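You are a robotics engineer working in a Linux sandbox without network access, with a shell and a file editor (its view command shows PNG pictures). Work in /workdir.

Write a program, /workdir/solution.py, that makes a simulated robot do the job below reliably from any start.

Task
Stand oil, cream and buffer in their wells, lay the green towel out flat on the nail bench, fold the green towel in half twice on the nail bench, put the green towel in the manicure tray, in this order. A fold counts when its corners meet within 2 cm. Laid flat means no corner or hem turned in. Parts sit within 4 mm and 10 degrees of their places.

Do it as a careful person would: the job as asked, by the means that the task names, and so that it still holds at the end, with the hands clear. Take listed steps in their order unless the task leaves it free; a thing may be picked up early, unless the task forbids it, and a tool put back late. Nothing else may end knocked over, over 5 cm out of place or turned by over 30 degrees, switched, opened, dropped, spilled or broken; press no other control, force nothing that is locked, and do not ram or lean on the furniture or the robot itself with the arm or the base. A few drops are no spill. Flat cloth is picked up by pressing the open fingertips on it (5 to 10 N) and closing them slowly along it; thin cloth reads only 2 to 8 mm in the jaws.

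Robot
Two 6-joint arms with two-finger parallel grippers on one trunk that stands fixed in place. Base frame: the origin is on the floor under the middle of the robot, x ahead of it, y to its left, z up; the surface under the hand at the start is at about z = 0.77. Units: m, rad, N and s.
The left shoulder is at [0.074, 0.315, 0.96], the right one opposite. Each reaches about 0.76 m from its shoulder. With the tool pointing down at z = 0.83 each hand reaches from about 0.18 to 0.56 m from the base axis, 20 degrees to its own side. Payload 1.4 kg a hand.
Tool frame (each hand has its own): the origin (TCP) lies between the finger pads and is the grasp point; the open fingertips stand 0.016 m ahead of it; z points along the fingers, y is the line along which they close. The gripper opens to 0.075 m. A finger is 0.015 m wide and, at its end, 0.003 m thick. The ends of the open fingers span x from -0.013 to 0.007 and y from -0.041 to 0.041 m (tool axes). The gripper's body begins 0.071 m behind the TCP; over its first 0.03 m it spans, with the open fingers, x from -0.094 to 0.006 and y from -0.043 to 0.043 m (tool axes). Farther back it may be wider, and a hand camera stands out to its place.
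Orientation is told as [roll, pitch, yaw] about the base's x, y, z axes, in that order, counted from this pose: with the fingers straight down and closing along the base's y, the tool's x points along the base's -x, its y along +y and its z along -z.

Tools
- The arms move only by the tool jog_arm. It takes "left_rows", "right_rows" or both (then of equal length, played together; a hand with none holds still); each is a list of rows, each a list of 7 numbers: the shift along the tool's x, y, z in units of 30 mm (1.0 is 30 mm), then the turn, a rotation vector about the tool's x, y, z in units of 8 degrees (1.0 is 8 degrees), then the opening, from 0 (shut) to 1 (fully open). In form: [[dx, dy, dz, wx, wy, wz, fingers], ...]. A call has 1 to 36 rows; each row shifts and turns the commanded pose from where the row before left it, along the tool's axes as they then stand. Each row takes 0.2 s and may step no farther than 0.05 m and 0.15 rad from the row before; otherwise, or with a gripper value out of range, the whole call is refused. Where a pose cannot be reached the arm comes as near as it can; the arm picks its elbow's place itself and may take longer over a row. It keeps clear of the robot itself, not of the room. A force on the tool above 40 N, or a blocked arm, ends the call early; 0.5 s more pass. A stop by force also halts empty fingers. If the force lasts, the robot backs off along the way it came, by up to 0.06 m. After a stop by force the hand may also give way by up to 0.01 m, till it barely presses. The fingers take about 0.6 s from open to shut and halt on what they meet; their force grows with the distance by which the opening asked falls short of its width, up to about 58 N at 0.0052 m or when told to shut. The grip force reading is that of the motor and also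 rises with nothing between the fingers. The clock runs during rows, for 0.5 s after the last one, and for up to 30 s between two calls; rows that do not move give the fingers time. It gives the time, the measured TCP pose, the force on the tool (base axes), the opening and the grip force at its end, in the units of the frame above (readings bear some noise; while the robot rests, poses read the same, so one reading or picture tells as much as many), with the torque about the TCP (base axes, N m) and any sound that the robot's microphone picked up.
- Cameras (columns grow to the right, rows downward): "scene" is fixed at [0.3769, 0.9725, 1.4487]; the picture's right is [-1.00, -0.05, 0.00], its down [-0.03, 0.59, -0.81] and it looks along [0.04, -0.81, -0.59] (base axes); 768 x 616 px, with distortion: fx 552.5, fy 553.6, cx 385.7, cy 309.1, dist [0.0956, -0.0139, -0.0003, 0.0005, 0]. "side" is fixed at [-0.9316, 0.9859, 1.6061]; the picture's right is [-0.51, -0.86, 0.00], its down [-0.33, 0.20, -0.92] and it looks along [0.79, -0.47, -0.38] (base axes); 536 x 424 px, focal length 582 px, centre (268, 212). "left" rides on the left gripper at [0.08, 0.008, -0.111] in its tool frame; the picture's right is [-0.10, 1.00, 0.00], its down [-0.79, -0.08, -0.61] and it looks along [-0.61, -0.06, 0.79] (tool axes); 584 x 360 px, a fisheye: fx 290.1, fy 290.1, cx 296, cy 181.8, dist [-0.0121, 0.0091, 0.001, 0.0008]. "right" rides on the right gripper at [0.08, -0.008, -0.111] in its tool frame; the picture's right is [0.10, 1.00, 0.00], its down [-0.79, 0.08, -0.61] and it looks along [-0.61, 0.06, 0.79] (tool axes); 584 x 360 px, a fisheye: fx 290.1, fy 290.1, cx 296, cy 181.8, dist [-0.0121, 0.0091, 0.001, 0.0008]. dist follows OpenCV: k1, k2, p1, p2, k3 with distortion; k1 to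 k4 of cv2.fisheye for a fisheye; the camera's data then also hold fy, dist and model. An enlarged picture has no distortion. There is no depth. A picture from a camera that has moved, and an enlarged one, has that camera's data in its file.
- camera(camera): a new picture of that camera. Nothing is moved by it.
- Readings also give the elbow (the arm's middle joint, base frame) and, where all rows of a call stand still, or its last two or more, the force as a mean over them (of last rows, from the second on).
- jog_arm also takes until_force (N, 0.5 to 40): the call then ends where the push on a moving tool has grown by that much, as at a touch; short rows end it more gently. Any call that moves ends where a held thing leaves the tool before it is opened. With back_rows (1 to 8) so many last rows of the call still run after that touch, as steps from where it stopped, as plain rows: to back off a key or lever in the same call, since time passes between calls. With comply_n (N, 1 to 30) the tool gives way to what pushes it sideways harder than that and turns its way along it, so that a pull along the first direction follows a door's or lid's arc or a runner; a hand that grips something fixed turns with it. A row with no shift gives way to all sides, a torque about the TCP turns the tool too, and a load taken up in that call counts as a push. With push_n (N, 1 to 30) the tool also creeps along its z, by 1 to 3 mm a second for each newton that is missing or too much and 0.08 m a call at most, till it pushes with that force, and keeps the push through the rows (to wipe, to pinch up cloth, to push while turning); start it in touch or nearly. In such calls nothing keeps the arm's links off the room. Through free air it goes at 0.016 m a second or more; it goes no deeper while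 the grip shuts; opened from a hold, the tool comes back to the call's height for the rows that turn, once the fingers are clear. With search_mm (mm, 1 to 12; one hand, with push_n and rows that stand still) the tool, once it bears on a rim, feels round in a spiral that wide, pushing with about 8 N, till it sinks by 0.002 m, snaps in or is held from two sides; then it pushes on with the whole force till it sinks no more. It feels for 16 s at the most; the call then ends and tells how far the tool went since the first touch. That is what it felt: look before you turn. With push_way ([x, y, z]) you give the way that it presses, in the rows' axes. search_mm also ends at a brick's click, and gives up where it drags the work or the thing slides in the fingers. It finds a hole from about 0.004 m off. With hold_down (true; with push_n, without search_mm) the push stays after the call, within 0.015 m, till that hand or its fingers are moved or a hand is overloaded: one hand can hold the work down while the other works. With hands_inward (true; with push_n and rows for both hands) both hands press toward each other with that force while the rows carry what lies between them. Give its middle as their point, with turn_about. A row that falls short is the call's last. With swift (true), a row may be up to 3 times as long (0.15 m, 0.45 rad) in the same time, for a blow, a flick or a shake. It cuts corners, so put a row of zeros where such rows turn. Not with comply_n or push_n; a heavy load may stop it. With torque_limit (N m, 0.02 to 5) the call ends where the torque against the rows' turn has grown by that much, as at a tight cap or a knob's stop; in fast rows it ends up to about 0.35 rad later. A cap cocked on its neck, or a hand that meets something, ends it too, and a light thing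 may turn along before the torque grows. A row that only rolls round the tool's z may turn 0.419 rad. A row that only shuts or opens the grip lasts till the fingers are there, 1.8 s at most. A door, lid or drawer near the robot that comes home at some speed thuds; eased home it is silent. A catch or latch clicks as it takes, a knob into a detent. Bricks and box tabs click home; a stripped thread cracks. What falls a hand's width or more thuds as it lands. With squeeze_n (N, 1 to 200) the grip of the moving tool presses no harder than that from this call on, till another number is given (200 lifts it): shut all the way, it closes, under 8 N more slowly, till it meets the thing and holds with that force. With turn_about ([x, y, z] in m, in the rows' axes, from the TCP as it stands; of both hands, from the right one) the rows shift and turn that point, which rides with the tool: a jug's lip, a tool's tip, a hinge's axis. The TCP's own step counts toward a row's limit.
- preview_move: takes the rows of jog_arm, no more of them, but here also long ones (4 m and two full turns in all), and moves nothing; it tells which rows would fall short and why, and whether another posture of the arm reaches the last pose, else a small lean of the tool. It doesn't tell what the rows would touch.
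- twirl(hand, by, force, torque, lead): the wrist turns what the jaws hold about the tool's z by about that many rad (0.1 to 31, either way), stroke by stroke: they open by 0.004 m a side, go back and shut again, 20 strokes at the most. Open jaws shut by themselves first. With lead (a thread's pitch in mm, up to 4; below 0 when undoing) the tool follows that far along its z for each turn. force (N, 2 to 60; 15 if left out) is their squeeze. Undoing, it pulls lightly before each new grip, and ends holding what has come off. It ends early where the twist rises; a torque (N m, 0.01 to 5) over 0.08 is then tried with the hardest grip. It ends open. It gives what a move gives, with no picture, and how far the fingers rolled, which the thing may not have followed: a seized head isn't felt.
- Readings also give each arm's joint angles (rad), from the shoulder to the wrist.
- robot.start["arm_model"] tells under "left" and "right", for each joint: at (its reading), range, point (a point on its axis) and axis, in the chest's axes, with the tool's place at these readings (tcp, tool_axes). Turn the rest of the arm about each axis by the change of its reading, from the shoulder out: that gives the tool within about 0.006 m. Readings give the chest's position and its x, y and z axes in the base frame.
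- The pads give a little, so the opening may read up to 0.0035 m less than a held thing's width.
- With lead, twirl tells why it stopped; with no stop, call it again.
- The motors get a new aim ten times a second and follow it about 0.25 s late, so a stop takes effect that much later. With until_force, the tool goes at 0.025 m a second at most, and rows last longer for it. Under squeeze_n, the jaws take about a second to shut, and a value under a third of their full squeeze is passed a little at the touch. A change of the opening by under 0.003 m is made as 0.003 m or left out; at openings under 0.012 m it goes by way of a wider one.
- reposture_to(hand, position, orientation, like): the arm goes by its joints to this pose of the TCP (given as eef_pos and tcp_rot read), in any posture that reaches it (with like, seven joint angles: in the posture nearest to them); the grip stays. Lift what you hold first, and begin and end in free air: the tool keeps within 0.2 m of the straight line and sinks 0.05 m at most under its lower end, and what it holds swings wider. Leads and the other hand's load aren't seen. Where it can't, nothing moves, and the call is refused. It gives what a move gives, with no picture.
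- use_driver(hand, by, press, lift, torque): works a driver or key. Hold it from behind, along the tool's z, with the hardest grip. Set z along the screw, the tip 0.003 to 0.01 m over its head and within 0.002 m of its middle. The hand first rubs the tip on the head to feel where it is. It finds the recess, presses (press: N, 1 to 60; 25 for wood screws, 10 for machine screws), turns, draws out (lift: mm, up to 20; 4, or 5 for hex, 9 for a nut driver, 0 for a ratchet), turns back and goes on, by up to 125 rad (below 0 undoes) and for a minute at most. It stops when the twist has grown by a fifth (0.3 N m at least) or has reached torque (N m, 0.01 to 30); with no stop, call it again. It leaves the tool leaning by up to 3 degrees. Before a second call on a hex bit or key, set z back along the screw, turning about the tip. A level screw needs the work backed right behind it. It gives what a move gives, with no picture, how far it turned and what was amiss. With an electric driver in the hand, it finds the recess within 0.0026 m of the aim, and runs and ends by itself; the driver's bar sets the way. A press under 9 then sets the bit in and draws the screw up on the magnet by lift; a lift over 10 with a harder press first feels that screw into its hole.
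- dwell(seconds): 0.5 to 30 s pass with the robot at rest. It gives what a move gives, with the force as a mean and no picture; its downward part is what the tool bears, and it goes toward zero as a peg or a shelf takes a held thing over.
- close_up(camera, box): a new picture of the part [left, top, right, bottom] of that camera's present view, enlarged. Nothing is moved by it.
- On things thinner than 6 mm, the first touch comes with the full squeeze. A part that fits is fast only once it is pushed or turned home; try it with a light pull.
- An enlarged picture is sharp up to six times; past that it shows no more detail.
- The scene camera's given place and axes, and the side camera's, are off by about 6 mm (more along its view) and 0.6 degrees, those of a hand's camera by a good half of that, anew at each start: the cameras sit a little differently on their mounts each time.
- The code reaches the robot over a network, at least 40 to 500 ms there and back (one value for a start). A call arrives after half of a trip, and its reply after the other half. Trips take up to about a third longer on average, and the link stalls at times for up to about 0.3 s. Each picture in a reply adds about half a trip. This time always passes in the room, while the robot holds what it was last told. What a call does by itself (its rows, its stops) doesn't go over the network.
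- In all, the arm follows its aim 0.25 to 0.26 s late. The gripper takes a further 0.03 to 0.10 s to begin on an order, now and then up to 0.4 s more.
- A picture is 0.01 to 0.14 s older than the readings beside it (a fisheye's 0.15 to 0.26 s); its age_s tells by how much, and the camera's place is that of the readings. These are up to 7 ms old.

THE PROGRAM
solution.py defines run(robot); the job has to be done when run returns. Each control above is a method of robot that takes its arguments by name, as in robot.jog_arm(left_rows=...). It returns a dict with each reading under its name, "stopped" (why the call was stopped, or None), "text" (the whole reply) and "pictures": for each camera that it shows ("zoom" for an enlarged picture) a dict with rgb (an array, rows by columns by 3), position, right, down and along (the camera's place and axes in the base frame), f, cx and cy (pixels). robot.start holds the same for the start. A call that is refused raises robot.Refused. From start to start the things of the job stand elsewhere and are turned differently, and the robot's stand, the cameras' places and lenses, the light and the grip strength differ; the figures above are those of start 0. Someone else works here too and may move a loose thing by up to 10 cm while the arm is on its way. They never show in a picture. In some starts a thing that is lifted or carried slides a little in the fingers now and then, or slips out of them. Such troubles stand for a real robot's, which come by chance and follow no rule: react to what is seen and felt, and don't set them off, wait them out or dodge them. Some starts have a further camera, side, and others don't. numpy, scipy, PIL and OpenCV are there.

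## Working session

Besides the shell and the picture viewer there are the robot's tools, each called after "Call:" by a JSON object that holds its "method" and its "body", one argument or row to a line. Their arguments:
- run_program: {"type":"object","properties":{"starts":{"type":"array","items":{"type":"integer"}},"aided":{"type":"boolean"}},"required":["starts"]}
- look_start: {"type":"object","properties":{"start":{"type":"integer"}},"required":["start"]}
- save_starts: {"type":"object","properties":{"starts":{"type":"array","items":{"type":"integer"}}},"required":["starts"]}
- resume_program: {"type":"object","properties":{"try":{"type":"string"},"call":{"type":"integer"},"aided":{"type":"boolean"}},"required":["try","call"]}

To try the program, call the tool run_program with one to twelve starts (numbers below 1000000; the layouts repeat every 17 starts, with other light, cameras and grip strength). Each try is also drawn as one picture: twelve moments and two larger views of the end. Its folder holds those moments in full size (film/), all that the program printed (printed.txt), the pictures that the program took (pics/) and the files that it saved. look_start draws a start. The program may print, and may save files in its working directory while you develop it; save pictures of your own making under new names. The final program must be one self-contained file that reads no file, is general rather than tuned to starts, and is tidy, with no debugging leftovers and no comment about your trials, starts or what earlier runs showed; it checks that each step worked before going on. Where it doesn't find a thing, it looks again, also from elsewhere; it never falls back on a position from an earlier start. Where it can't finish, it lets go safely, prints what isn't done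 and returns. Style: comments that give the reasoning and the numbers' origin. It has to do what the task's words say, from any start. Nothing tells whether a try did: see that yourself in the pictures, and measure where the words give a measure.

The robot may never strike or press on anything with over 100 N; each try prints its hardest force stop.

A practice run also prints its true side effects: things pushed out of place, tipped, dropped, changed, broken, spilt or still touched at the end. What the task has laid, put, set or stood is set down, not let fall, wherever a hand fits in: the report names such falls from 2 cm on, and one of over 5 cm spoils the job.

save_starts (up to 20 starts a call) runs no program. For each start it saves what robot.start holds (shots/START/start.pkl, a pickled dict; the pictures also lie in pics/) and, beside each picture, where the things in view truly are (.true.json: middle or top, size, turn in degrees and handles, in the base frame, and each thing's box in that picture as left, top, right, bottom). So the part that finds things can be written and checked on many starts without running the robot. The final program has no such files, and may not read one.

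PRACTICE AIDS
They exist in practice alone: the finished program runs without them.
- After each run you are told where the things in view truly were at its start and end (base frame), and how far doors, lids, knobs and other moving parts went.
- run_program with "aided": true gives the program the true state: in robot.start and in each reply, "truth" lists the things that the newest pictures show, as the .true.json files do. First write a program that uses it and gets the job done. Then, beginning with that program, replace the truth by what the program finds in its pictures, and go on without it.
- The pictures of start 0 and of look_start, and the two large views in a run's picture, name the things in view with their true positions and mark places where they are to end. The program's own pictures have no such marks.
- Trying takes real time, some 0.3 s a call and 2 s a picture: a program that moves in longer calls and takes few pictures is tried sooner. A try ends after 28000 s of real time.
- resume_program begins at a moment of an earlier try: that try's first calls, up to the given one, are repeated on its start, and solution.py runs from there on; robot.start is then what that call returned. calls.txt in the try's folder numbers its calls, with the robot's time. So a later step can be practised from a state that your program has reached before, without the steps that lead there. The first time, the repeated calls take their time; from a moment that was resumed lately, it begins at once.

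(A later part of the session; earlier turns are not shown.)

```bash
cd /workdir && cat src/h_cloth.py src/i_pinch.py
```

```text
# -------------------------------------------------------------------------------------- seeing the towel

LONG, SHORT = 0.40, 0.27    # the towel's sides, measured in pictures of it lying flat
CLOTH_Z = BENCH_Z + 0.003   # the top of one layer


def greenness(view):
    """Above zero on the towel. Its green exceeds its red by 6 to 25 %; on wood, white and grey it does not."""
    r, g, b = np.moveaxis(blurred(view.rgb, 0.8), -1, 0)
    return np.minimum((g - r) / (g + r + 20), (g - b) / (g + b + 20) + 0.02) - 0.02


def left_of(v):
    return np.stack([-np.asarray(v)[..., 1], np.asarray(v)[..., 0]], -1)


def turn_between(a, b):
    """The angle by which the direction b lies to the left of a."""
    return np.arctan2(np.sum(left_of(a) * b, -1), np.sum(np.asarray(a) * b, -1))


class Cloth:
    """The towel's outline from above, as far as some pictures show it."""

    plan = Plan((0.12, -0.72), (0.9, 0.66), 0.0015)
    PITCH = 0.002   # the spacing of the points on the rim

    def __init__(self, views, z=CLOTH_Z):
        # Each spot is taken from the nearest camera that sees it.
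        nearest, green = np.full(self.plan.shape, np.inf), np.full(self.plan.shape, np.nan)
        for view in views:
            image = self.plan.draw(view, np.where(view.hidden(), np.float32("nan"), greenness(view)), z, np.nan)
            away = np.where(np.isnan(image), np.inf, np.linalg.norm(self.plan.xy - view.p[:2], axis=-1))
            green, nearest = np.where(away < nearest, image, green), np.minimum(away, nearest)
        self.views, self.z = views, z
        self.unseen = ndimage.binary_dilation(np.isnan(green), iterations=2)
        green = ndimage.binary_opening(green > 0, iterations=1)
        # A finger may cut the towel in two in the picture, so pieces count as one across narrow hidden strips.
        near = ndimage.distance_transform_edt(~green) < 0.03 / self.plan.step
        labels, count = ndimage.label(green | (near & self.unseen))
        sizes = np.bincount(labels[green], minlength=count + 1)
        self.mask = ndimage.binary_fill_holes(green & (labels == np.argmax(sizes)))
        self.area = self.mask.sum() * self.plan.step ** 2
        self.inside = ndimage.distance_transform_edt(self.mask) * self.plan.step
        bare = ndimage.binary_dilation(~self.mask & ~self.unseen, iterations=2)
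        self.outline = self.plan.xy[self.mask & bare & (self.inside < 1.1 * self.plan.step)]

    def extreme(self, direction, near=None, within=1.0):
        """The outline's farthest point in a direction, of those within some distance of a place."""
        points = self.outline
        if near is not None:
            points = points[np.linalg.norm(points - near, axis=1) < within]
        if len(points) < 20:
            raise Lost("the towel is not where it was expected")
        reach = points @ unit(direction)
        return points[reach > reach.max() - 0.001].mean(0)

    def border(self, xy, direction, band):
        """Where the towel ends on a line from a place on it, from the outline within a band on either side of it."""
        along, aside = ((self.outline - xy) @ np.c_[direction, left_of(direction)]).T
        ends = along[(abs(aside) < band) & (along > 0.012)]
        if len(ends) < 5:
            raise Lost("the towel is not where it was expected")
        return xy + direction * np.median(ends)

    def centre(self, xy, direction, band):
        """The middle between the towel's two borders on a line."""
        return (self.border(xy, direction, band) + self.border(xy, -direction, band)) / 2

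    def rectangle(self):
        """The corners of the least rectangle round the towel: near left, near right, far right, far left."""
        if len(self.outline) < 20:
            raise Lost("the towel is not in sight")
        box = cv2.boxPoints(cv2.minAreaRect((self.outline * 1000).astype(np.float32))) / 1000
        box = box[np.argsort([heading(c - box.mean(0)) for c in box])]
        return np.roll(box, -np.argmax(box @ [-1, 1]), axis=0)

    def box_corner(self, about, outward, ahead):
        """Where the towel ends in two directions at right angles, close to a corner that lies about there."""
        about = self.extreme(outward + ahead, about, 0.04)
        own = (self.outline - about) @ np.c_[outward, ahead]
        return about + np.percentile(own[np.linalg.norm(own, axis=1) < 0.045], 93, axis=0) @ [outward, ahead]

    def rims(self):
        """The stretches of the outline that are in plain sight, as evenly spaced points with the towel on their left."""
        unsure = ndimage.binary_dilation(self.unseen, iterations=1)
        for contour in cv2.findContours(self.mask.astype(np.uint8), cv2.RETR_EXTERNAL, cv2.CHAIN_APPROX_NONE)[0]:
            cells = contour[:, 0, ::-1]
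            seen = ~unsure[tuple(cells.T)]
            # A rim that is seen all round is gone round twice, so that no corner falls on its ends.
            order = np.tile(np.arange(len(cells)), 2) if seen.all() else np.roll(np.arange(len(cells)), -np.argmin(seen))
            labels, count = ndimage.label(seen[order])
            for label in range(1, count + 1):
                points = ndimage.gaussian_filter1d(self.plan.place(cells[order[labels == label]]), 1.0, axis=0)
                marks = np.r_[0, np.cumsum(np.linalg.norm(np.diff(points, axis=0), axis=1))]
                steps = np.arange(0, marks[-1], self.PITCH)
                yield np.c_[np.interp(steps, marks, points[:, 0]), np.interp(steps, marks, points[:, 1])]

    @staticmethod
    def bends(rim, reach):
        """How far a rim turns left at each point, between its stretches from 6 mm to so many points either side."""
        k = np.arange(reach, len(rim) - reach)
        turns = np.zeros(len(rim))
        turns[k] = turn_between(rim[k - 3] - rim[k - reach], rim[k + reach] - rim[k + 3])
        return turns

    def free_corners(self):
        """The corners that lie free, with straight hems at about a right angle: place, way it points, and both rims."""
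        found = []
        for rim in self.rims():
            sharp, wide = self.bends(rim, 7), self.bends(rim, 22)
            for k in np.flatnonzero((sharp == ndimage.maximum_filter1d(sharp, 21)) & (abs(wide - np.pi / 2) < 0.4)):
                legs = rim[k::-1], rim[k:]
                bulge = max(abs((leg[3:23] - leg[3]) @ left_of(unit(leg[22] - leg[3]))).max() for leg in legs)
                if sharp[k] > 0.8 and bulge < 0.004:
                    found.append((rim[k], -unit(sum(unit(leg[22] - leg[3]) for leg in legs)), legs))
        return found

    def line_strength(self, start, direction):
        """How plainly a hem's shadow runs on across the towel from a place, within 15 degrees of a direction."""
        best = 0.0
        for view in self.views:
            shade = np.where(view.hidden(), np.float32("nan"), np.log(blurred(view.rgb, 0.7).sum(-1) + 30))
            for turn in np.radians(np.arange(-15, 16, 3)):
                along = way(heading(direction) + turn)
                xy = start + np.arange(0.012, 0.055, 0.002)[:, None, None] * along \
                    + np.arange(-0.008, 0.0081, 0.001)[:, None] * left_of(along)
                strip = sample(shade, view.project(np.dstack([xy, np.full(xy.shape[:2], self.z + 0.004)])), np.nan)
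                strip = strip[np.isfinite(strip).all(1) & (self.plan.value(self.mask, xy) > 0.5).all(1)]
                if len(strip) > 6:
                    best = max(best, abs(np.median(strip[:, 3:] - strip[:, :-3], axis=0)).max())
        return best

    def uncovered(self, leg, sign, length):
        """Whether the hem that a rim starts along lies on top for so far; sign is 1 if the towel is on its left.

        Where two flaps cross, the outline has a notch, and the upper one's hem is seen to run on.
        """
        leg = leg[:int(length / self.PITCH)]
        turns = sign * self.bends(leg, 10)
        events = np.flatnonzero((abs(turns) > 0.45) & (abs(turns) == ndimage.maximum_filter1d(abs(turns), 15)))
        if not len(events):
            return True
        k = events[0]
        if turns[k] > 0:
            return k * self.PITCH > 0.6 * length
        own, other = (self.line_strength(leg[k], leg[k + 2 * s] - leg[k + 10 * s]) for s in (-1, 1))
        log('  notch', mm(leg[k]), 'own %.3f other %.3f' % (own, other))
        return own > other

    def hem_toward(self, grip):
        """A free corner whose long hem runs to a hand that holds its other end, with the way it points; or None."""
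        options = []
        for corner, pointing, legs in self.free_corners():
            length = dist(corner, grip)
            for leg, sign in zip(legs, (-1, 1)):
                # A short hem is 0.27 m at the most, and the diagonal lies 0.6 rad or more off both hems.
                turn = abs(turn_between(leg[22] - leg[3], grip - corner))
                if 0.28 < length < LONG and turn < 0.4 and self.uncovered(leg, sign, length - 0.1):
                    log('  hem?', mm(corner), mm(length), 'turn %.2f' % turn)
                    options.append((turn, corner, pointing))
        return min(options, key=lambda option: option[0])[1:] if options else None


# ------------------------------------------------------------------------------------- handling the towel

class Hands:
    """The moves that the work on the towel is made of. Places are those of the fingertips."""

    EMPTY = 0.0012      # shut on nothing the jaws read 0; each layer of towel adds 1.8 mm
    MOST_LEAN = 0.75    # rad: with the tips on the bench, more lean would bring the camera within 2 cm of it
    PRESS = 0.014       # the arm gives about 2 mm to a newton, so this much lag is the 5 to 10 N a pinch needs
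    OPENING = 0.048     # the towel is too stiff to buckle between fingers much closer than this

    def __init__(self, rig, bench, solids):
        self.rig, self.bench, self.solids = rig, bench, solids
        self.holding = {}   # for each arm that holds the towel: how far from the corner it was pinched
        self.pressed, self.pinched = {}, {}     # for each arm: where its fingertips last pressed, and where they shut

    @staticmethod
    def pose(tip, R):
        return np.asarray(tip) - R @ TIP, R

    def travel(self, goals, height=0.94):
        if self.rig.travel(goals, height=height, rest=2):
            raise Lost("an arm was stopped on its way")

    def survey(self, places, z=CLOTH_Z, yaw=None, twice=False):
        """Look at a place on the bench with each of these arms, from 0.3 m above it.

        A second picture, with the fingers shut, shows what the open ones hide.
        """
        goals = {}
        for arm, xy in places.items():
            arm.grip, goals[arm] = 1.0, arm.view_of(xy[:2], arm.outward(xy) if yaw is None else yaw)
        self.travel(goals)
        views = [self.rig.look(arm) for arm in goals]
        if twice:
            self.rig.fingers({arm: 0.17 for arm in goals})
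            views += [self.rig.look(arm) for arm in goals]
        return Cloth(views, z)

    def overview(self):
        """The towel as the scene camera sees it, with the arms out of the way."""
        self.rig.park()
        return Cloth([self.rig.look(None, [self.bench.place(u, v) for u in (-0.05, 0.42) for v in (-0.6, 0.6)])])

    def footing(self, cloth, point, opening, yaw):
        """The place nearest to a point at which both fingertips stand 7 mm within the towel and the bench; or None."""
        around = point + Plan((-0.06, -0.06), (0.06, 0.06), 0.001).xy.reshape(-1, 2)
        for finger in (-1, 0, 1):
            xy = around + finger * way(yaw + np.pi / 2) * (opening / 2 + 0.002)
            around = around[np.minimum(cloth.plan.value(cloth.inside, xy), xy[:, 0] - self.bench.edge - 0.004) >= 0.007]
            if not len(around):
                return None
        return around[np.argmin(np.linalg.norm(around - point, axis=1))]

    def is_clear(self, xy, R, opening):
        """Whether the hand has room with its fingertips on the bench at this place."""
        return clearance(hand_points(*self.pose(at(xy, BENCH_Z), R), opening), self.solids) > 0.004

    def grasp(self, arm, cloth, point, opening, chord):
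        """A pinch as near to a point as may be, closing along a chord if it can."""
        options = []
        for turn in np.radians(np.arange(-60, 61, 15)):
            yaw = wrap(heading(chord) + np.pi / 2 + turn - arm.outward(point), np.pi) + arm.outward(point)
            xy = self.footing(cloth, point, opening, yaw)
            for lean in np.arange(0, self.MOST_LEAN, 0.025) if xy is not None else ():
                poses = [self.pose(at(xy + shift * unit(chord), BENCH_Z + h), aim(yaw, lean))
                         for shift in (0, opening / 2 + 0.01) for h in (-0.01, 0.1)]
                if min(arm.room(*pose) for pose in poses) > 0.02:
                    if self.is_clear(xy, aim(yaw, lean), opening):
                        options.append((dist(xy, point) + 0.02 * lean + 0.03 * abs(turn), xy, aim(yaw, lean)))
                    break
        if not options:
            raise Lost("the %s hand finds no pinch there" % arm.name)
        return min(options, key=lambda option: option[0])[1:]

    def can_pinch(self, arm, cloth, corner, chord):
        """Whether an arm finds a pinch close to a corner."""
        try:
            return dist(self.grasp(arm, cloth, corner, self.OPENING, chord)[0], corner) < 0.06
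        except Lost:
            return False

    def pinch(self, arm, cloth, corner, pointing, chord):
        """Pinch up a corner that points that way; the towel will be stretched from it along a chord."""
        for attempt in range(3):
            opening = self.OPENING + 0.01 * attempt
            xy, R = self.grasp(arm, cloth, corner, opening, chord)
            arm.grip = opening / 0.075
            self.travel({arm: self.pose(at(xy, BENCH_Z + 0.07), R)}, 0 if attempt else 0.92)
            near = Cloth([self.rig.look(arm)])
            seen = near.extreme(pointing, corner, 0.06)
            try:
                xy, R = self.grasp(arm, near, seen, opening, chord)
            except Lost:
                if dist(seen, corner) > 0.025:  # else it is only that the fingers hide too much from so near
                    raise
            # The finger on the towel's side stays put and the other one sweeps the corner toward it.
            sweep = unit(R[:2, 1]) * np.dot(R[:2, 1], unit(chord)) * opening / 2
            log(' corner', arm.name, mm(seen), 'true off', mm(off_corner(seen)), 'pinch off', mm(xy - seen))
            if self.take({arm: (xy, R, sweep)}):
                self.holding[arm] = dist(xy + sweep, seen)
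                return
        raise Lost("the towel does not come up in the fingers")

    def hover(self, places, opening, height=0.05):
        """Bring the open fingers over places, each given with the tool's axes."""
        for arm in places:
            arm.grip = opening / 0.075
        self.travel({arm: self.slanted(arm, at(xy, BENCH_Z + height), R) for arm, (xy, R) in places.items()}, 0.9)

    def lift(self, plans, height=0.003, least=EMPTY, press=PRESS):
        """Pinch up the towel where its top lies so high; the jaws have to read at least so much."""
        self.holding = dict.fromkeys(self.take(plans, press, BENCH_Z + height, 0.0015), 0.0)
        if min(arm.gap for arm in plans) < least:
            raise Lost("the towel does not come up in the fingers")

    def take(self, plans, press=PRESS, z=CLOTH_Z, within=0.003):
        """Press the open fingertips on the towel, shut them slowly and lift a little. Returns the arms that hold it.

        plans gives for each arm the place, the tool's axes, and how far the hand moves while it shuts.
        """
        rig = self.rig
        poses = lambda height: {arm: self.pose(at(xy, z + height), R) for arm, (xy, R, _) in plans.items()}
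        rig.move(poses(0.015), speed=0.12)
        rig.settle(poses(0.015), within, 2)
        self.press(poses(0), press)
        self.pressed = {arm: arm.tip()[:2] for arm in plans}
        for a in plans: log(' press', a.name, mm(a.tip() - at(plans[a][0], BENCH_Z)), a.force, 'lean %.0f yaw %.0f open %.0f' % (np.degrees(a.lean()), np.degrees(a.yaw()), a.gap * 1000))
        # Rows that only shut the fingers wait for them by themselves; after rows that also move, they need time.
        waits = 3 if any(np.any(sweep) for _, _, sweep in plans.values()) else 1
        commands, grips, shares = {}, {}, np.r_[np.linspace(0.1, 0.8, 8), np.ones(waits)]
        for arm, (_, _, sweep) in plans.items():
            p, R = arm.pose()
            step = arm.solve(p + at(sweep, -0.001), R) - arm.q
            commands[arm] = [arm.command + step * t for t in shares]
            grips[arm] = arm.grip * (1 - shares)
        stopped = rig.play(commands, grips)
        for _ in range(3):
            stopped = stopped and rig.fingers({arm: 0.0 for arm in plans})
        self.pinched = {arm: arm.tip()[:2] for arm in plans}
        for a in plans: log(' shut', a.name, mm(a.tip() - at(plans[a][0], BENCH_Z)), mm(a.gap), snap(rig, 'shut', a))
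        shut = {arm: self.pose(arm.tip(), R) for arm, (_, R, _) in plans.items()}
        rig.move({arm: rig.raised(arm, p, R, p[2] + 0.025) for arm, (p, R) in shut.items()}, speed=0.1)
        log(' took', [(a.name, mm(a.gap)) for a in plans], tw())
        return [arm for arm in plans if arm.gap > self.EMPTY]

    def press(self, poses, lag):
        """Go down until each tool trails its command by this much, wherever the surface turns out to be."""
        paths = {arm: [arm.solve(p + [0, 0, z], R) for z in np.linspace(0.011, -lag, 6)] for arm, (p, R) in poses.items()}
        self.rig.follow(paths, free=False)
        depth = {arm: lag for arm in poses}
        for _ in range(3):
            more = {}
            for arm, (p, R) in poses.items():
                missing = lag - (arm.pose()[0][2] - (p[2] - depth[arm]))
                if missing > 0.003:
                    step = arm.solve(p - [0, 0, depth[arm] + missing], R) - arm.solve(p - [0, 0, depth[arm]], R)
                    more[arm], depth[arm] = [arm.command + step] * 2, depth[arm] + missing
            if not more or self.rig.play(more):
                return

    def carry(self, routes, speed=0.2, rest=1):
        """Move the fingertips through places, each given with the yaw wanted there (None: the arm's own line)."""
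        goals = {}
        for arm, route in routes.items():
            goals[arm], p0, yaw0, lean0 = [], arm.tip(), arm.yaw(), arm.lean()
            for leg, (p1, yaw1) in enumerate(route):
                yaw1 = yaw0 + wrap((arm.outward(p1) if yaw1 is None else yaw1) - yaw0)
                for t in np.linspace(0, 1, 7)[1:]:
                    tip = p0 + t * (np.asarray(p1) - p0)
                    R = arm.tool_at(tip, yaw0 + t * (yaw1 - yaw0), lean0 * (1 - t) * (leg == 0))
                    goals[arm].append(self.pose(tip, R))
                p0, yaw0 = np.asarray(p1), yaw1
        self.convey(goals, speed, rest)

    def convey(self, goals, speed, rest=1):
        """Move through poses with the towel in the fingers."""
        for _ in range(3):
            stopped = self.rig.move(goals, speed=speed, rest=rest)
            if any(arm.gap < self.EMPTY for arm in self.holding):
                raise Lost("the towel slipped from the fingers")
            if not stopped:
                return
            if self.rig.reply["stopped"]:
                break
            # A row that falls short at the end of a joint's range ends the call, but the rest of the way is still open.
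            passed = min(np.argmin([dist(arm.pose()[0], p) for p, _ in poses]) for arm, poses in goals.items())
            goals = {arm: poses[min(passed + 1, len(poses) - 1):] for arm, poses in goals.items()}
        raise Lost("a move with the towel was stopped")

    def steady(self, arm, tips, yaw):
        """The most upright axes with which the fingertips reach all these places, so that what they hold is not tilted."""
        return aim(yaw, self.least_lean(arm, [(tip, yaw, 0.0) for tip in tips]))

    @staticmethod
    def tilted(yaw, lean, tilt):
        """Tool axes that are leant, and then tilted toward the side of the left finger."""
        return rot_z(yaw) @ rot_x(tilt) @ aim(0, lean)

    def least_lean(self, arm, stops):
        """The least lean that does for all these places of the fingertips, each with its yaw and tilt."""
        for lean in np.arange(0, self.MOST_LEAN, 0.025):
            if min(arm.room(*self.pose(tip, self.tilted(yaw, lean, tilt))) for tip, yaw, tilt in stops) > 0.02:
                return lean
        raise Lost("a place is out of the %s arm's reach" % arm.name)

    def slanted(self, arm, tip, R, least=0.0):
        """The tool's pose with the fingertips at a place, tilted outward from these axes as little as the arm needs."""
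        for tilt in np.arange(least, 1.2, 0.02):
            pose = self.pose(tip, rot_y(-tilt) @ R)
            if arm.room(*pose) > 0.02:
                return pose
        raise Lost("a place is out of the %s arm's reach" % arm.name)

    def stretched(self, span, stations, speed=0.15, rest=1):
        """Carry the towel through places (u, h) with the hands side by side, so far apart."""
        # Beyond 0.17 m from the bench's middle a hand would meet the extractor or the tray; within 0.11 m, its fellow.
        self.carry({arm: [(self.bench.place(u, arm.side * np.clip(span / 2, 0.11, 0.17), h), 0.0) for u, h in stations]
                    for arm in self.rig.arms}, speed, rest)

    def curtain(self, span, stations, speed, rest=1):
        """Likewise with the fingers closing across the hem that they hold, and both hands tilted outward alike."""
        arms, stations = self.rig.arms, np.array(stations)
        goals = {arm: [] for arm in arms}
        for s in np.arange(0, len(stations) - 0.99, 0.25):
            u, h = (np.interp(s, np.arange(len(stations)), values) for values in stations.T)
            for tilt in np.arange(0, 1.4, 0.02):
                poses = {arm: self.pose(self.bench.place(u, arm.side * span / 2, h),
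                                        rot_y(-tilt) @ aim(-arm.side * np.pi / 2)) for arm in arms}
                if min(arm.room(*poses[arm]) for arm in arms) > 0.03:
                    break
            else:
                raise Lost("a place is out of the arms' reach")
            for arm in arms:
                goals[arm].append(poses[arm])
        self.convey(goals, speed, rest)

    def release(self, arms, opening=0.026, toward=None, away=(0, 0, 0)):
        """Open the fingers, draw them away and lift them clear.

        A hand for which toward has a direction moves that way as it opens, so that its other finger stays put.
        """
        rig, commands, grips = self.rig, {}, {}
        for arm in arms:
            p, R = arm.pose()
            side = np.sign(np.dot(R[:, 1], toward[arm])) if toward else 0
            step = arm.solve(p + side * R[:, 1] * opening / 2, R) - arm.q
            commands[arm] = arm.lead([arm.q + step * t for t in np.linspace(0, 1, 6)[1:]])
            grips[arm] = np.linspace(0, opening / 0.075, 6)[1:]
            self.holding.pop(arm, None)
        if rig.play(commands, grips):
            rig.fingers({arm: opening / 0.075 for arm in arms})
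        if any(away): log(' open', tw(), snap(rig, 'open', arms[0]))
        poses = {arm: (arm.pose()[0] + away, arm.pose()[1]) for arm in arms}
        rig.move({arm: [(p, R), rig.raised(arm, p, R, p[2] + 0.07)] for arm, (p, R) in poses.items()}, speed=0.15)

    def put_down(self):
        """Lower whatever is still held onto the bench and let go: where it is, if that is low and over the bench."""
        arms = [arm for arm in self.rig.arms if arm.grip < 0.1]
        held = [arm for arm in arms if arm.gap > self.EMPTY]
        self.holding = {}
        try:
            if any(arm.tip()[2] > BENCH_Z + 0.1 or arm.tip()[0] < self.bench.edge for arm in held):
                if len(held) == 1:
                    self.rig.park(self.rig.other(held[0]))
                # Drawn inward first, what hangs over the bench's edge is pulled up onto it.
                self.carry({arm: [(self.bench.place(u, 0.12 * arm.side, h), None) for u, h in ((0.15, 0.3), (0.2, 0.025))]
                            for arm in held})
            elif held:
                self.rig.move({arm: self.pose(at(arm.tip(), BENCH_Z + 0.025), arm.pose()[1]) for arm in held}, speed=0.1)
        except Lost:
            pass    # it is being let go anyway
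        if arms:
            self.release(arms, 0.04)
```

```bash
cd /workdir && cat src/j_spread.py
```

```text
class Spreader:
    """Lays the towel out flat, with its long sides along the bench.

    Whatever the towel hangs from, its lowest point is a true corner, and when it is then drawn down onto the bench
    that corner trails. So each lay hands over a corner to pinch for the next, till both ends of a long hem are held.
    """

    def __init__(self, hands):
        self.hands, self.rig, self.bench = hands, hands.rig, hands.bench
        self.takes = 0
        self.trailing = None    # the way to the end that trailed when the towel was last laid, if it has a corner there

    def inspect(self):
        """The towel as both hands see it; if they do not, the scene camera shows them where to look."""
        hands = self.hands
        for v in (0.17, 0.32, 0.17):
            cloth = hands.survey({arm: self.bench.place(0.09, v * arm.side) for arm in self.rig.arms}, yaw=0.0, twice=True)
            if cloth.area > 0.1 * LONG * SHORT:
                return cloth
            cloth = hands.overview()
            if cloth.area > 0.05 * LONG * SHORT:
                return hands.survey({self.rig.right: cloth.plan.xy[cloth.mask].mean(0)}, twice=True)
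        raise Trouble("the towel is nowhere to be seen")

    def take_corner(self, cloth):
        """Take the towel with the right hand: by a corner that lies free, or else by a tip of its outline."""
        hands, arm, middle = self.hands, self.rig.right, cloth.plan.xy[cloth.mask].mean(0)
        self.takes += 1
        tips = [(cloth.extreme(way(angle)), way(angle)) for angle in np.radians(np.arange(0, 360, 30))]
        corners = [corner[:2] for corner in cloth.free_corners()]
        # A fold can look like a corner. A true one is likeliest where the towel trailed, or where it sticks out farthest.
        reach = lambda tip: dist(tip[0], middle) if self.trailing is None else np.dot(tip[0], self.trailing)
        for group in (corners, tips):
            group.sort(key=reach, reverse=self.takes % 5 != 0)  # now and then the order changes, to get out of a rut
        for corner, pointing in corners + tips:
            if hands.can_pinch(arm, cloth, corner, -pointing):
                self.rig.park(self.rig.left)
                return hands.pinch(arm, cloth, corner, pointing, -pointing)
        raise Lost("the towel lies out of the right hand's reach")

    def drag(self):
        """Hang the towel from the right hand and draw it down to the right. Returns it as the left hand then sees it."""
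        hands, arm, place, edge = self.hands, self.rig.right, self.bench.place, self.bench.edge
        for deeper in (0.0, 0.04, 0.07):
            # It hangs as far to the left as the arm gets, and comes down in front of the extractor. On a distant bench
            # it stays nearer the edge, so that the other hand can reach its end.
            u = np.clip(0.52 - edge, 0.14, 0.17) + deeper
            v = next((v for v in np.arange(0.14, -0.1, -0.02)
                      if arm.least_lean(place(u, v, 0.49), arm.outward(place(u, v)), most=1.5) is not None), -0.1)
            top, end = place(u, v, 0.49), place(0.125 + deeper / 2, max(v - 0.5, -0.41), 0.02)
            hands.carry({arm: [(arm.tip() + [0, 0, 0.12], arm.yaw()), (top, None)]}, 0.25, rest=3)
            log(' hung', round(v, 2), mm(arm.gap), tw())
            # The hand's last turn decides which flap falls on top, so it differs from one take to the next.
            hands.carry({arm: [(top - [0, 0, 0.035], None), (end, (-0.7, 0.0, 0.9)[self.takes % 3])]})
            self.trailing = unit((top - end)[:2])
            cloth = hands.survey({self.rig.left: arm.tip()[:2] + 0.34 * self.trailing}, twice=True)
            # The bench is slippery: with 15 cm of the towel over its edge, all of it may slide off when it is let go.
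            overhang = (cloth.mask & (cloth.plan.xy[..., 0] < edge)).any(0).sum() * cloth.plan.step
            log(' dragged', 'overhang', mm(overhang), tw())
            if overhang < 0.15:
                break
        return cloth

    def join(self, arm, cloth, corner, pointing):
        """Take a corner with the free hand, and lay the towel out between the two, away from the robot.

        It is first let down beyond the bench's edge, which then combs its lower end back.
        """
        hands, chord = self.hands, self.rig.other(arm).tip()[:2] - corner
        hands.pinch(arm, cloth, corner, pointing, chord)
        # The towel has lain that long between the two places, so this span cannot strain it.
        span = np.linalg.norm(chord) - hands.holding[arm]
        hands.stretched(span, [(0.08, 0.12), (0.06, 0.295), (-0.035, 0.295)], 0.2, 3)
        log(' hangs', mm(span), tw())
        hands.stretched(span, [(-0.035, 0.215), (0.1, 0.175), (0.29, 0.025)])
        self.trailing = np.array([-1.0, 0.0])
        log(' laid out', tw())

    def open_out(self):
        """With a corner in the right hand, try to get hold of both ends of a long hem, and lay the towel by them.

        The left hand takes the trailing corner, which is the opposite one. The other two hang down as flaps and trail
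        when laid. Each has a long hem to the hand on the far side from it, and the upper one can be taken in exchange.
        """
        hands, (left, right) = self.hands, self.rig.arms
        cloth, grip = self.drag(), right.tip()
        tail = cloth.extreme(self.trailing)
        log(' length', mm(dist(tail, grip[:2])))
        if dist(tail, grip[:2]) < 0.27 or not hands.can_pinch(left, cloth, tail, -self.trailing):
            raise Lost("no corner trails within the left hand's reach")
        hands.carry({right: [(grip + at(0.025 * self.trailing, 0), 0.0)]})  # slack for the pinch
        self.join(left, cloth, tail, self.trailing)
        # The hand with the poorer hold lets go to have a look: more than 6 mm in the jaws is more than one corner.
        arm, other = (right, left) if right.gap > max(0.006, left.gap) else (left, right)
        spot, grip = arm.tip()[:2], other.tip()[:2]
        hands.release([arm])
        cloth = hands.survey({arm: self.bench.place(0.08, 0.05 * arm.side)}, yaw=0.0, twice=True)
        for taker, holder in ((arm, grip), (other, spot)):
            option = cloth.hem_toward(holder)
            log(' swap', taker.name, option is not None)
            if option and hands.can_pinch(taker, cloth, option[0], holder - option[0]):
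                if taker is other:
                    # The upper flap is the other hand's to take, so this one goes back to its own corner.
                    outward, near = unit(spot - grip), hands.survey({arm: spot - [0.03, 0]})
                    hands.pinch(arm, near, near.extreme(outward, spot, 0.09), outward, option[0] - spot)
                    hands.release([other])
                self.join(taker, cloth, *option)
                break
        hands.release(list(hands.holding))

    def hem_pinch(self, arm, cloth, corner, along):
        """A pinch that closes across the near hem, 3 cm from its end, or farther in if the hand needs the room."""
        hands, yaw = self.hands, heading(-arm.side * along)
        for inset in (0.03, 0.05, 0.07):
            xy = hands.footing(cloth, corner - arm.side * inset * along - 0.02 * left_of(along), hands.OPENING, yaw)
            if xy is not None:
                R = hands.steady(arm, [at(xy, BENCH_Z + h) for h in (-0.01, 0.03)], yaw)
                if hands.is_clear(xy, R, hands.OPENING):
                    return xy, R
        raise Lost("the %s hand finds no pinch on the hem" % arm.name)

    def near_hem(self, cloth):
        """For each arm its end of the hem next to the robot; or None if no long hem lies there to be taken."""
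        ends = {arm: cloth.extreme(np.array([-1.0, arm.side])) for arm in self.rig.arms}
        chord, share = ends[self.rig.left] - ends[self.rig.right], cloth.area / LONG / SHORT
        log('near hem', mm(np.linalg.norm(chord)), 'area %.2f' % share)
        # Of a towel that is mostly open, a hem will do that has a corner turned in.
        if share < 0.58 or np.linalg.norm(chord) < (LONG - 0.09 if share > 0.8 else LONG - 0.05):
            return None
        try:
            for arm, end in ends.items():
                self.hem_pinch(arm, cloth, end, unit(chord))
        except Lost:
            return None
        return ends

    def take_hem(self, cloth, ends):
        """Pinch up the near hem across its length, so that the towel will hang free of ribs. Returns the taut span."""
        hands, rig, self.trailing = self.hands, self.rig, None
        along = unit(ends[rig.left] - ends[rig.right])
        places = {arm: self.hem_pinch(arm, cloth, end, along) for arm, end in ends.items()}
        hands.hover(places, hands.OPENING, 0.06)
        insets = 0.0
        for arm in rig.arms:
            near = Cloth([rig.look(arm)])
            end = near.extreme(arm.side * along + left_of(along), ends[arm], 0.06)
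            try:
                places[arm] = self.hem_pinch(arm, near, end, along)
            except Lost:
                if dist(end, ends[arm]) > 0.025:
                    raise
            insets += arm.side * np.dot(end - places[arm][0], along)
            log(' hem', arm.name, 'true off', mm(off_corner(end)), 'pinch', mm(places[arm][0] - end), 'moved', mm(end - ends[arm]))
        hands.lift({arm: (xy, R, (0, 0)) for arm, (xy, R) in places.items()})
        # What slack the hem has is drawn out, but by no more than the arms would give if it had none.
        apart = dist(*(xy for xy, _ in places.values()))
        return np.clip(np.clip(LONG + 0.005 - insets, apart, apart + 0.03), 0.26, 0.35)

    def lay_outward(self, span):
        """Let the towel down beyond the bench's edge and draw it away from the robot, which turns it over."""
        self.hands.curtain(span, [(0.08, 0.12), (0.04, 0.245), (-0.05, 0.245)], 0.18, rest=2)
        log(' hangs', mm(span), [round(np.degrees(a.lean())) for a in self.rig.arms], tw())
        self.hands.curtain(span, [(-0.05, 0.175), (0.09, 0.14), (0.27, 0.022)], 0.15)
        log(' laid out', tw())
        self.hands.release(self.rig.arms, 0.04)

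    def lay_inward(self, span):
        """Hang the towel, 0.205 m deep, over the place of its far hem and draw it down toward the robot."""
        hands = self.hands
        hands.curtain(span, [(0.1, 0.14), (0.24, 0.245), (0.345, 0.235)], 0.18, rest=3)
        log(' hangs in', mm(span), [round(np.degrees(a.lean())) for a in self.rig.arms], tw())
        # A shallow descent at the touch drags the lower hem a little, so that it cannot curl under.
        hands.curtain(span, [(0.33, 0.226), (0.255, 0.18), (0.18, 0.115), (0.112, 0.04), (0.085, 0.012)], 0.11)
        log(' down', [mm(a.tip()) for a in self.rig.arms], tw())
        hands.release(self.rig.arms, hands.OPENING, dict.fromkeys(self.rig.arms, (-1, 0, 0)))

    @staticmethod
    def is_flat(cloth):
        """A corner that is turned in is missing from the outline, and a hem that is turned in makes it short."""
        free = [corner for corner, _, _ in cloth.free_corners()]
        if cloth.area < 0.92 * LONG * SHORT or not free:
            return False
        box = cloth.rectangle()
        corners = np.array([min(free, key=lambda corner: dist(corner, place)) for place in box])
        sides = np.linalg.norm(corners - np.roll(corners, -1, axis=0), axis=1)
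        log('flat?', mm(sides), mm(np.linalg.norm(corners - box, axis=1)), 'area %.3f' % (cloth.area / LONG / SHORT))
        # The least that this towel turns in is 2 cm; the cameras measure a side to within 1 cm.
        return (np.linalg.norm(corners - box, axis=1).max() < 0.04 and min(sides[::2]) > LONG - 0.014
                and min(sides[1::2]) > SHORT - 0.025 and np.mean(sides[1::2]) > SHORT - 0.02)

    def run(self):
        """Returns the towel lying flat."""
        hands, lays = self.hands, ""    # the lays by a hem since the last drag: i for inward, o for outward
        for _ in range(24):
            try:
                cloth = self.inspect()
                log('inspect', tw())
                if self.is_flat(cloth):
                    return cloth
                if self.rig.reply['time'] > TMAX: break  #DEV
                ends = self.near_hem(cloth) if len(lays) < 8 else None
                if not ends:
                    lays = ""
                    self.take_corner(cloth)
                    self.open_out()
                    continue
                free = all(any(dist(end, corner[0]) < 0.012 for corner in cloth.free_corners()) for end in ends.values())
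                lays += "-"
                span = self.take_hem(cloth, ends)
                # Only the inward lay leaves the held hem flat, but it keeps whatever is turned in at that hem. So if
                # the jaws read two layers or a corner is missing, that hem is first made the one that hangs free.
                single = max(arm.gap for arm in self.rig.arms) < 0.0063
                inward = single and (free or "i" not in lays[-2:]) and not lays.endswith("ii-")
                lays = lays[:-1] + "oi"[int(inward)]
                log(' lays', lays, 'free', free)
                (self.lay_inward if inward else self.lay_outward)(span)
            except Lost as lost:
                print("Trying again, as", lost)
                hands.put_down()
        raise Trouble("the towel does not come to lie flat")
```

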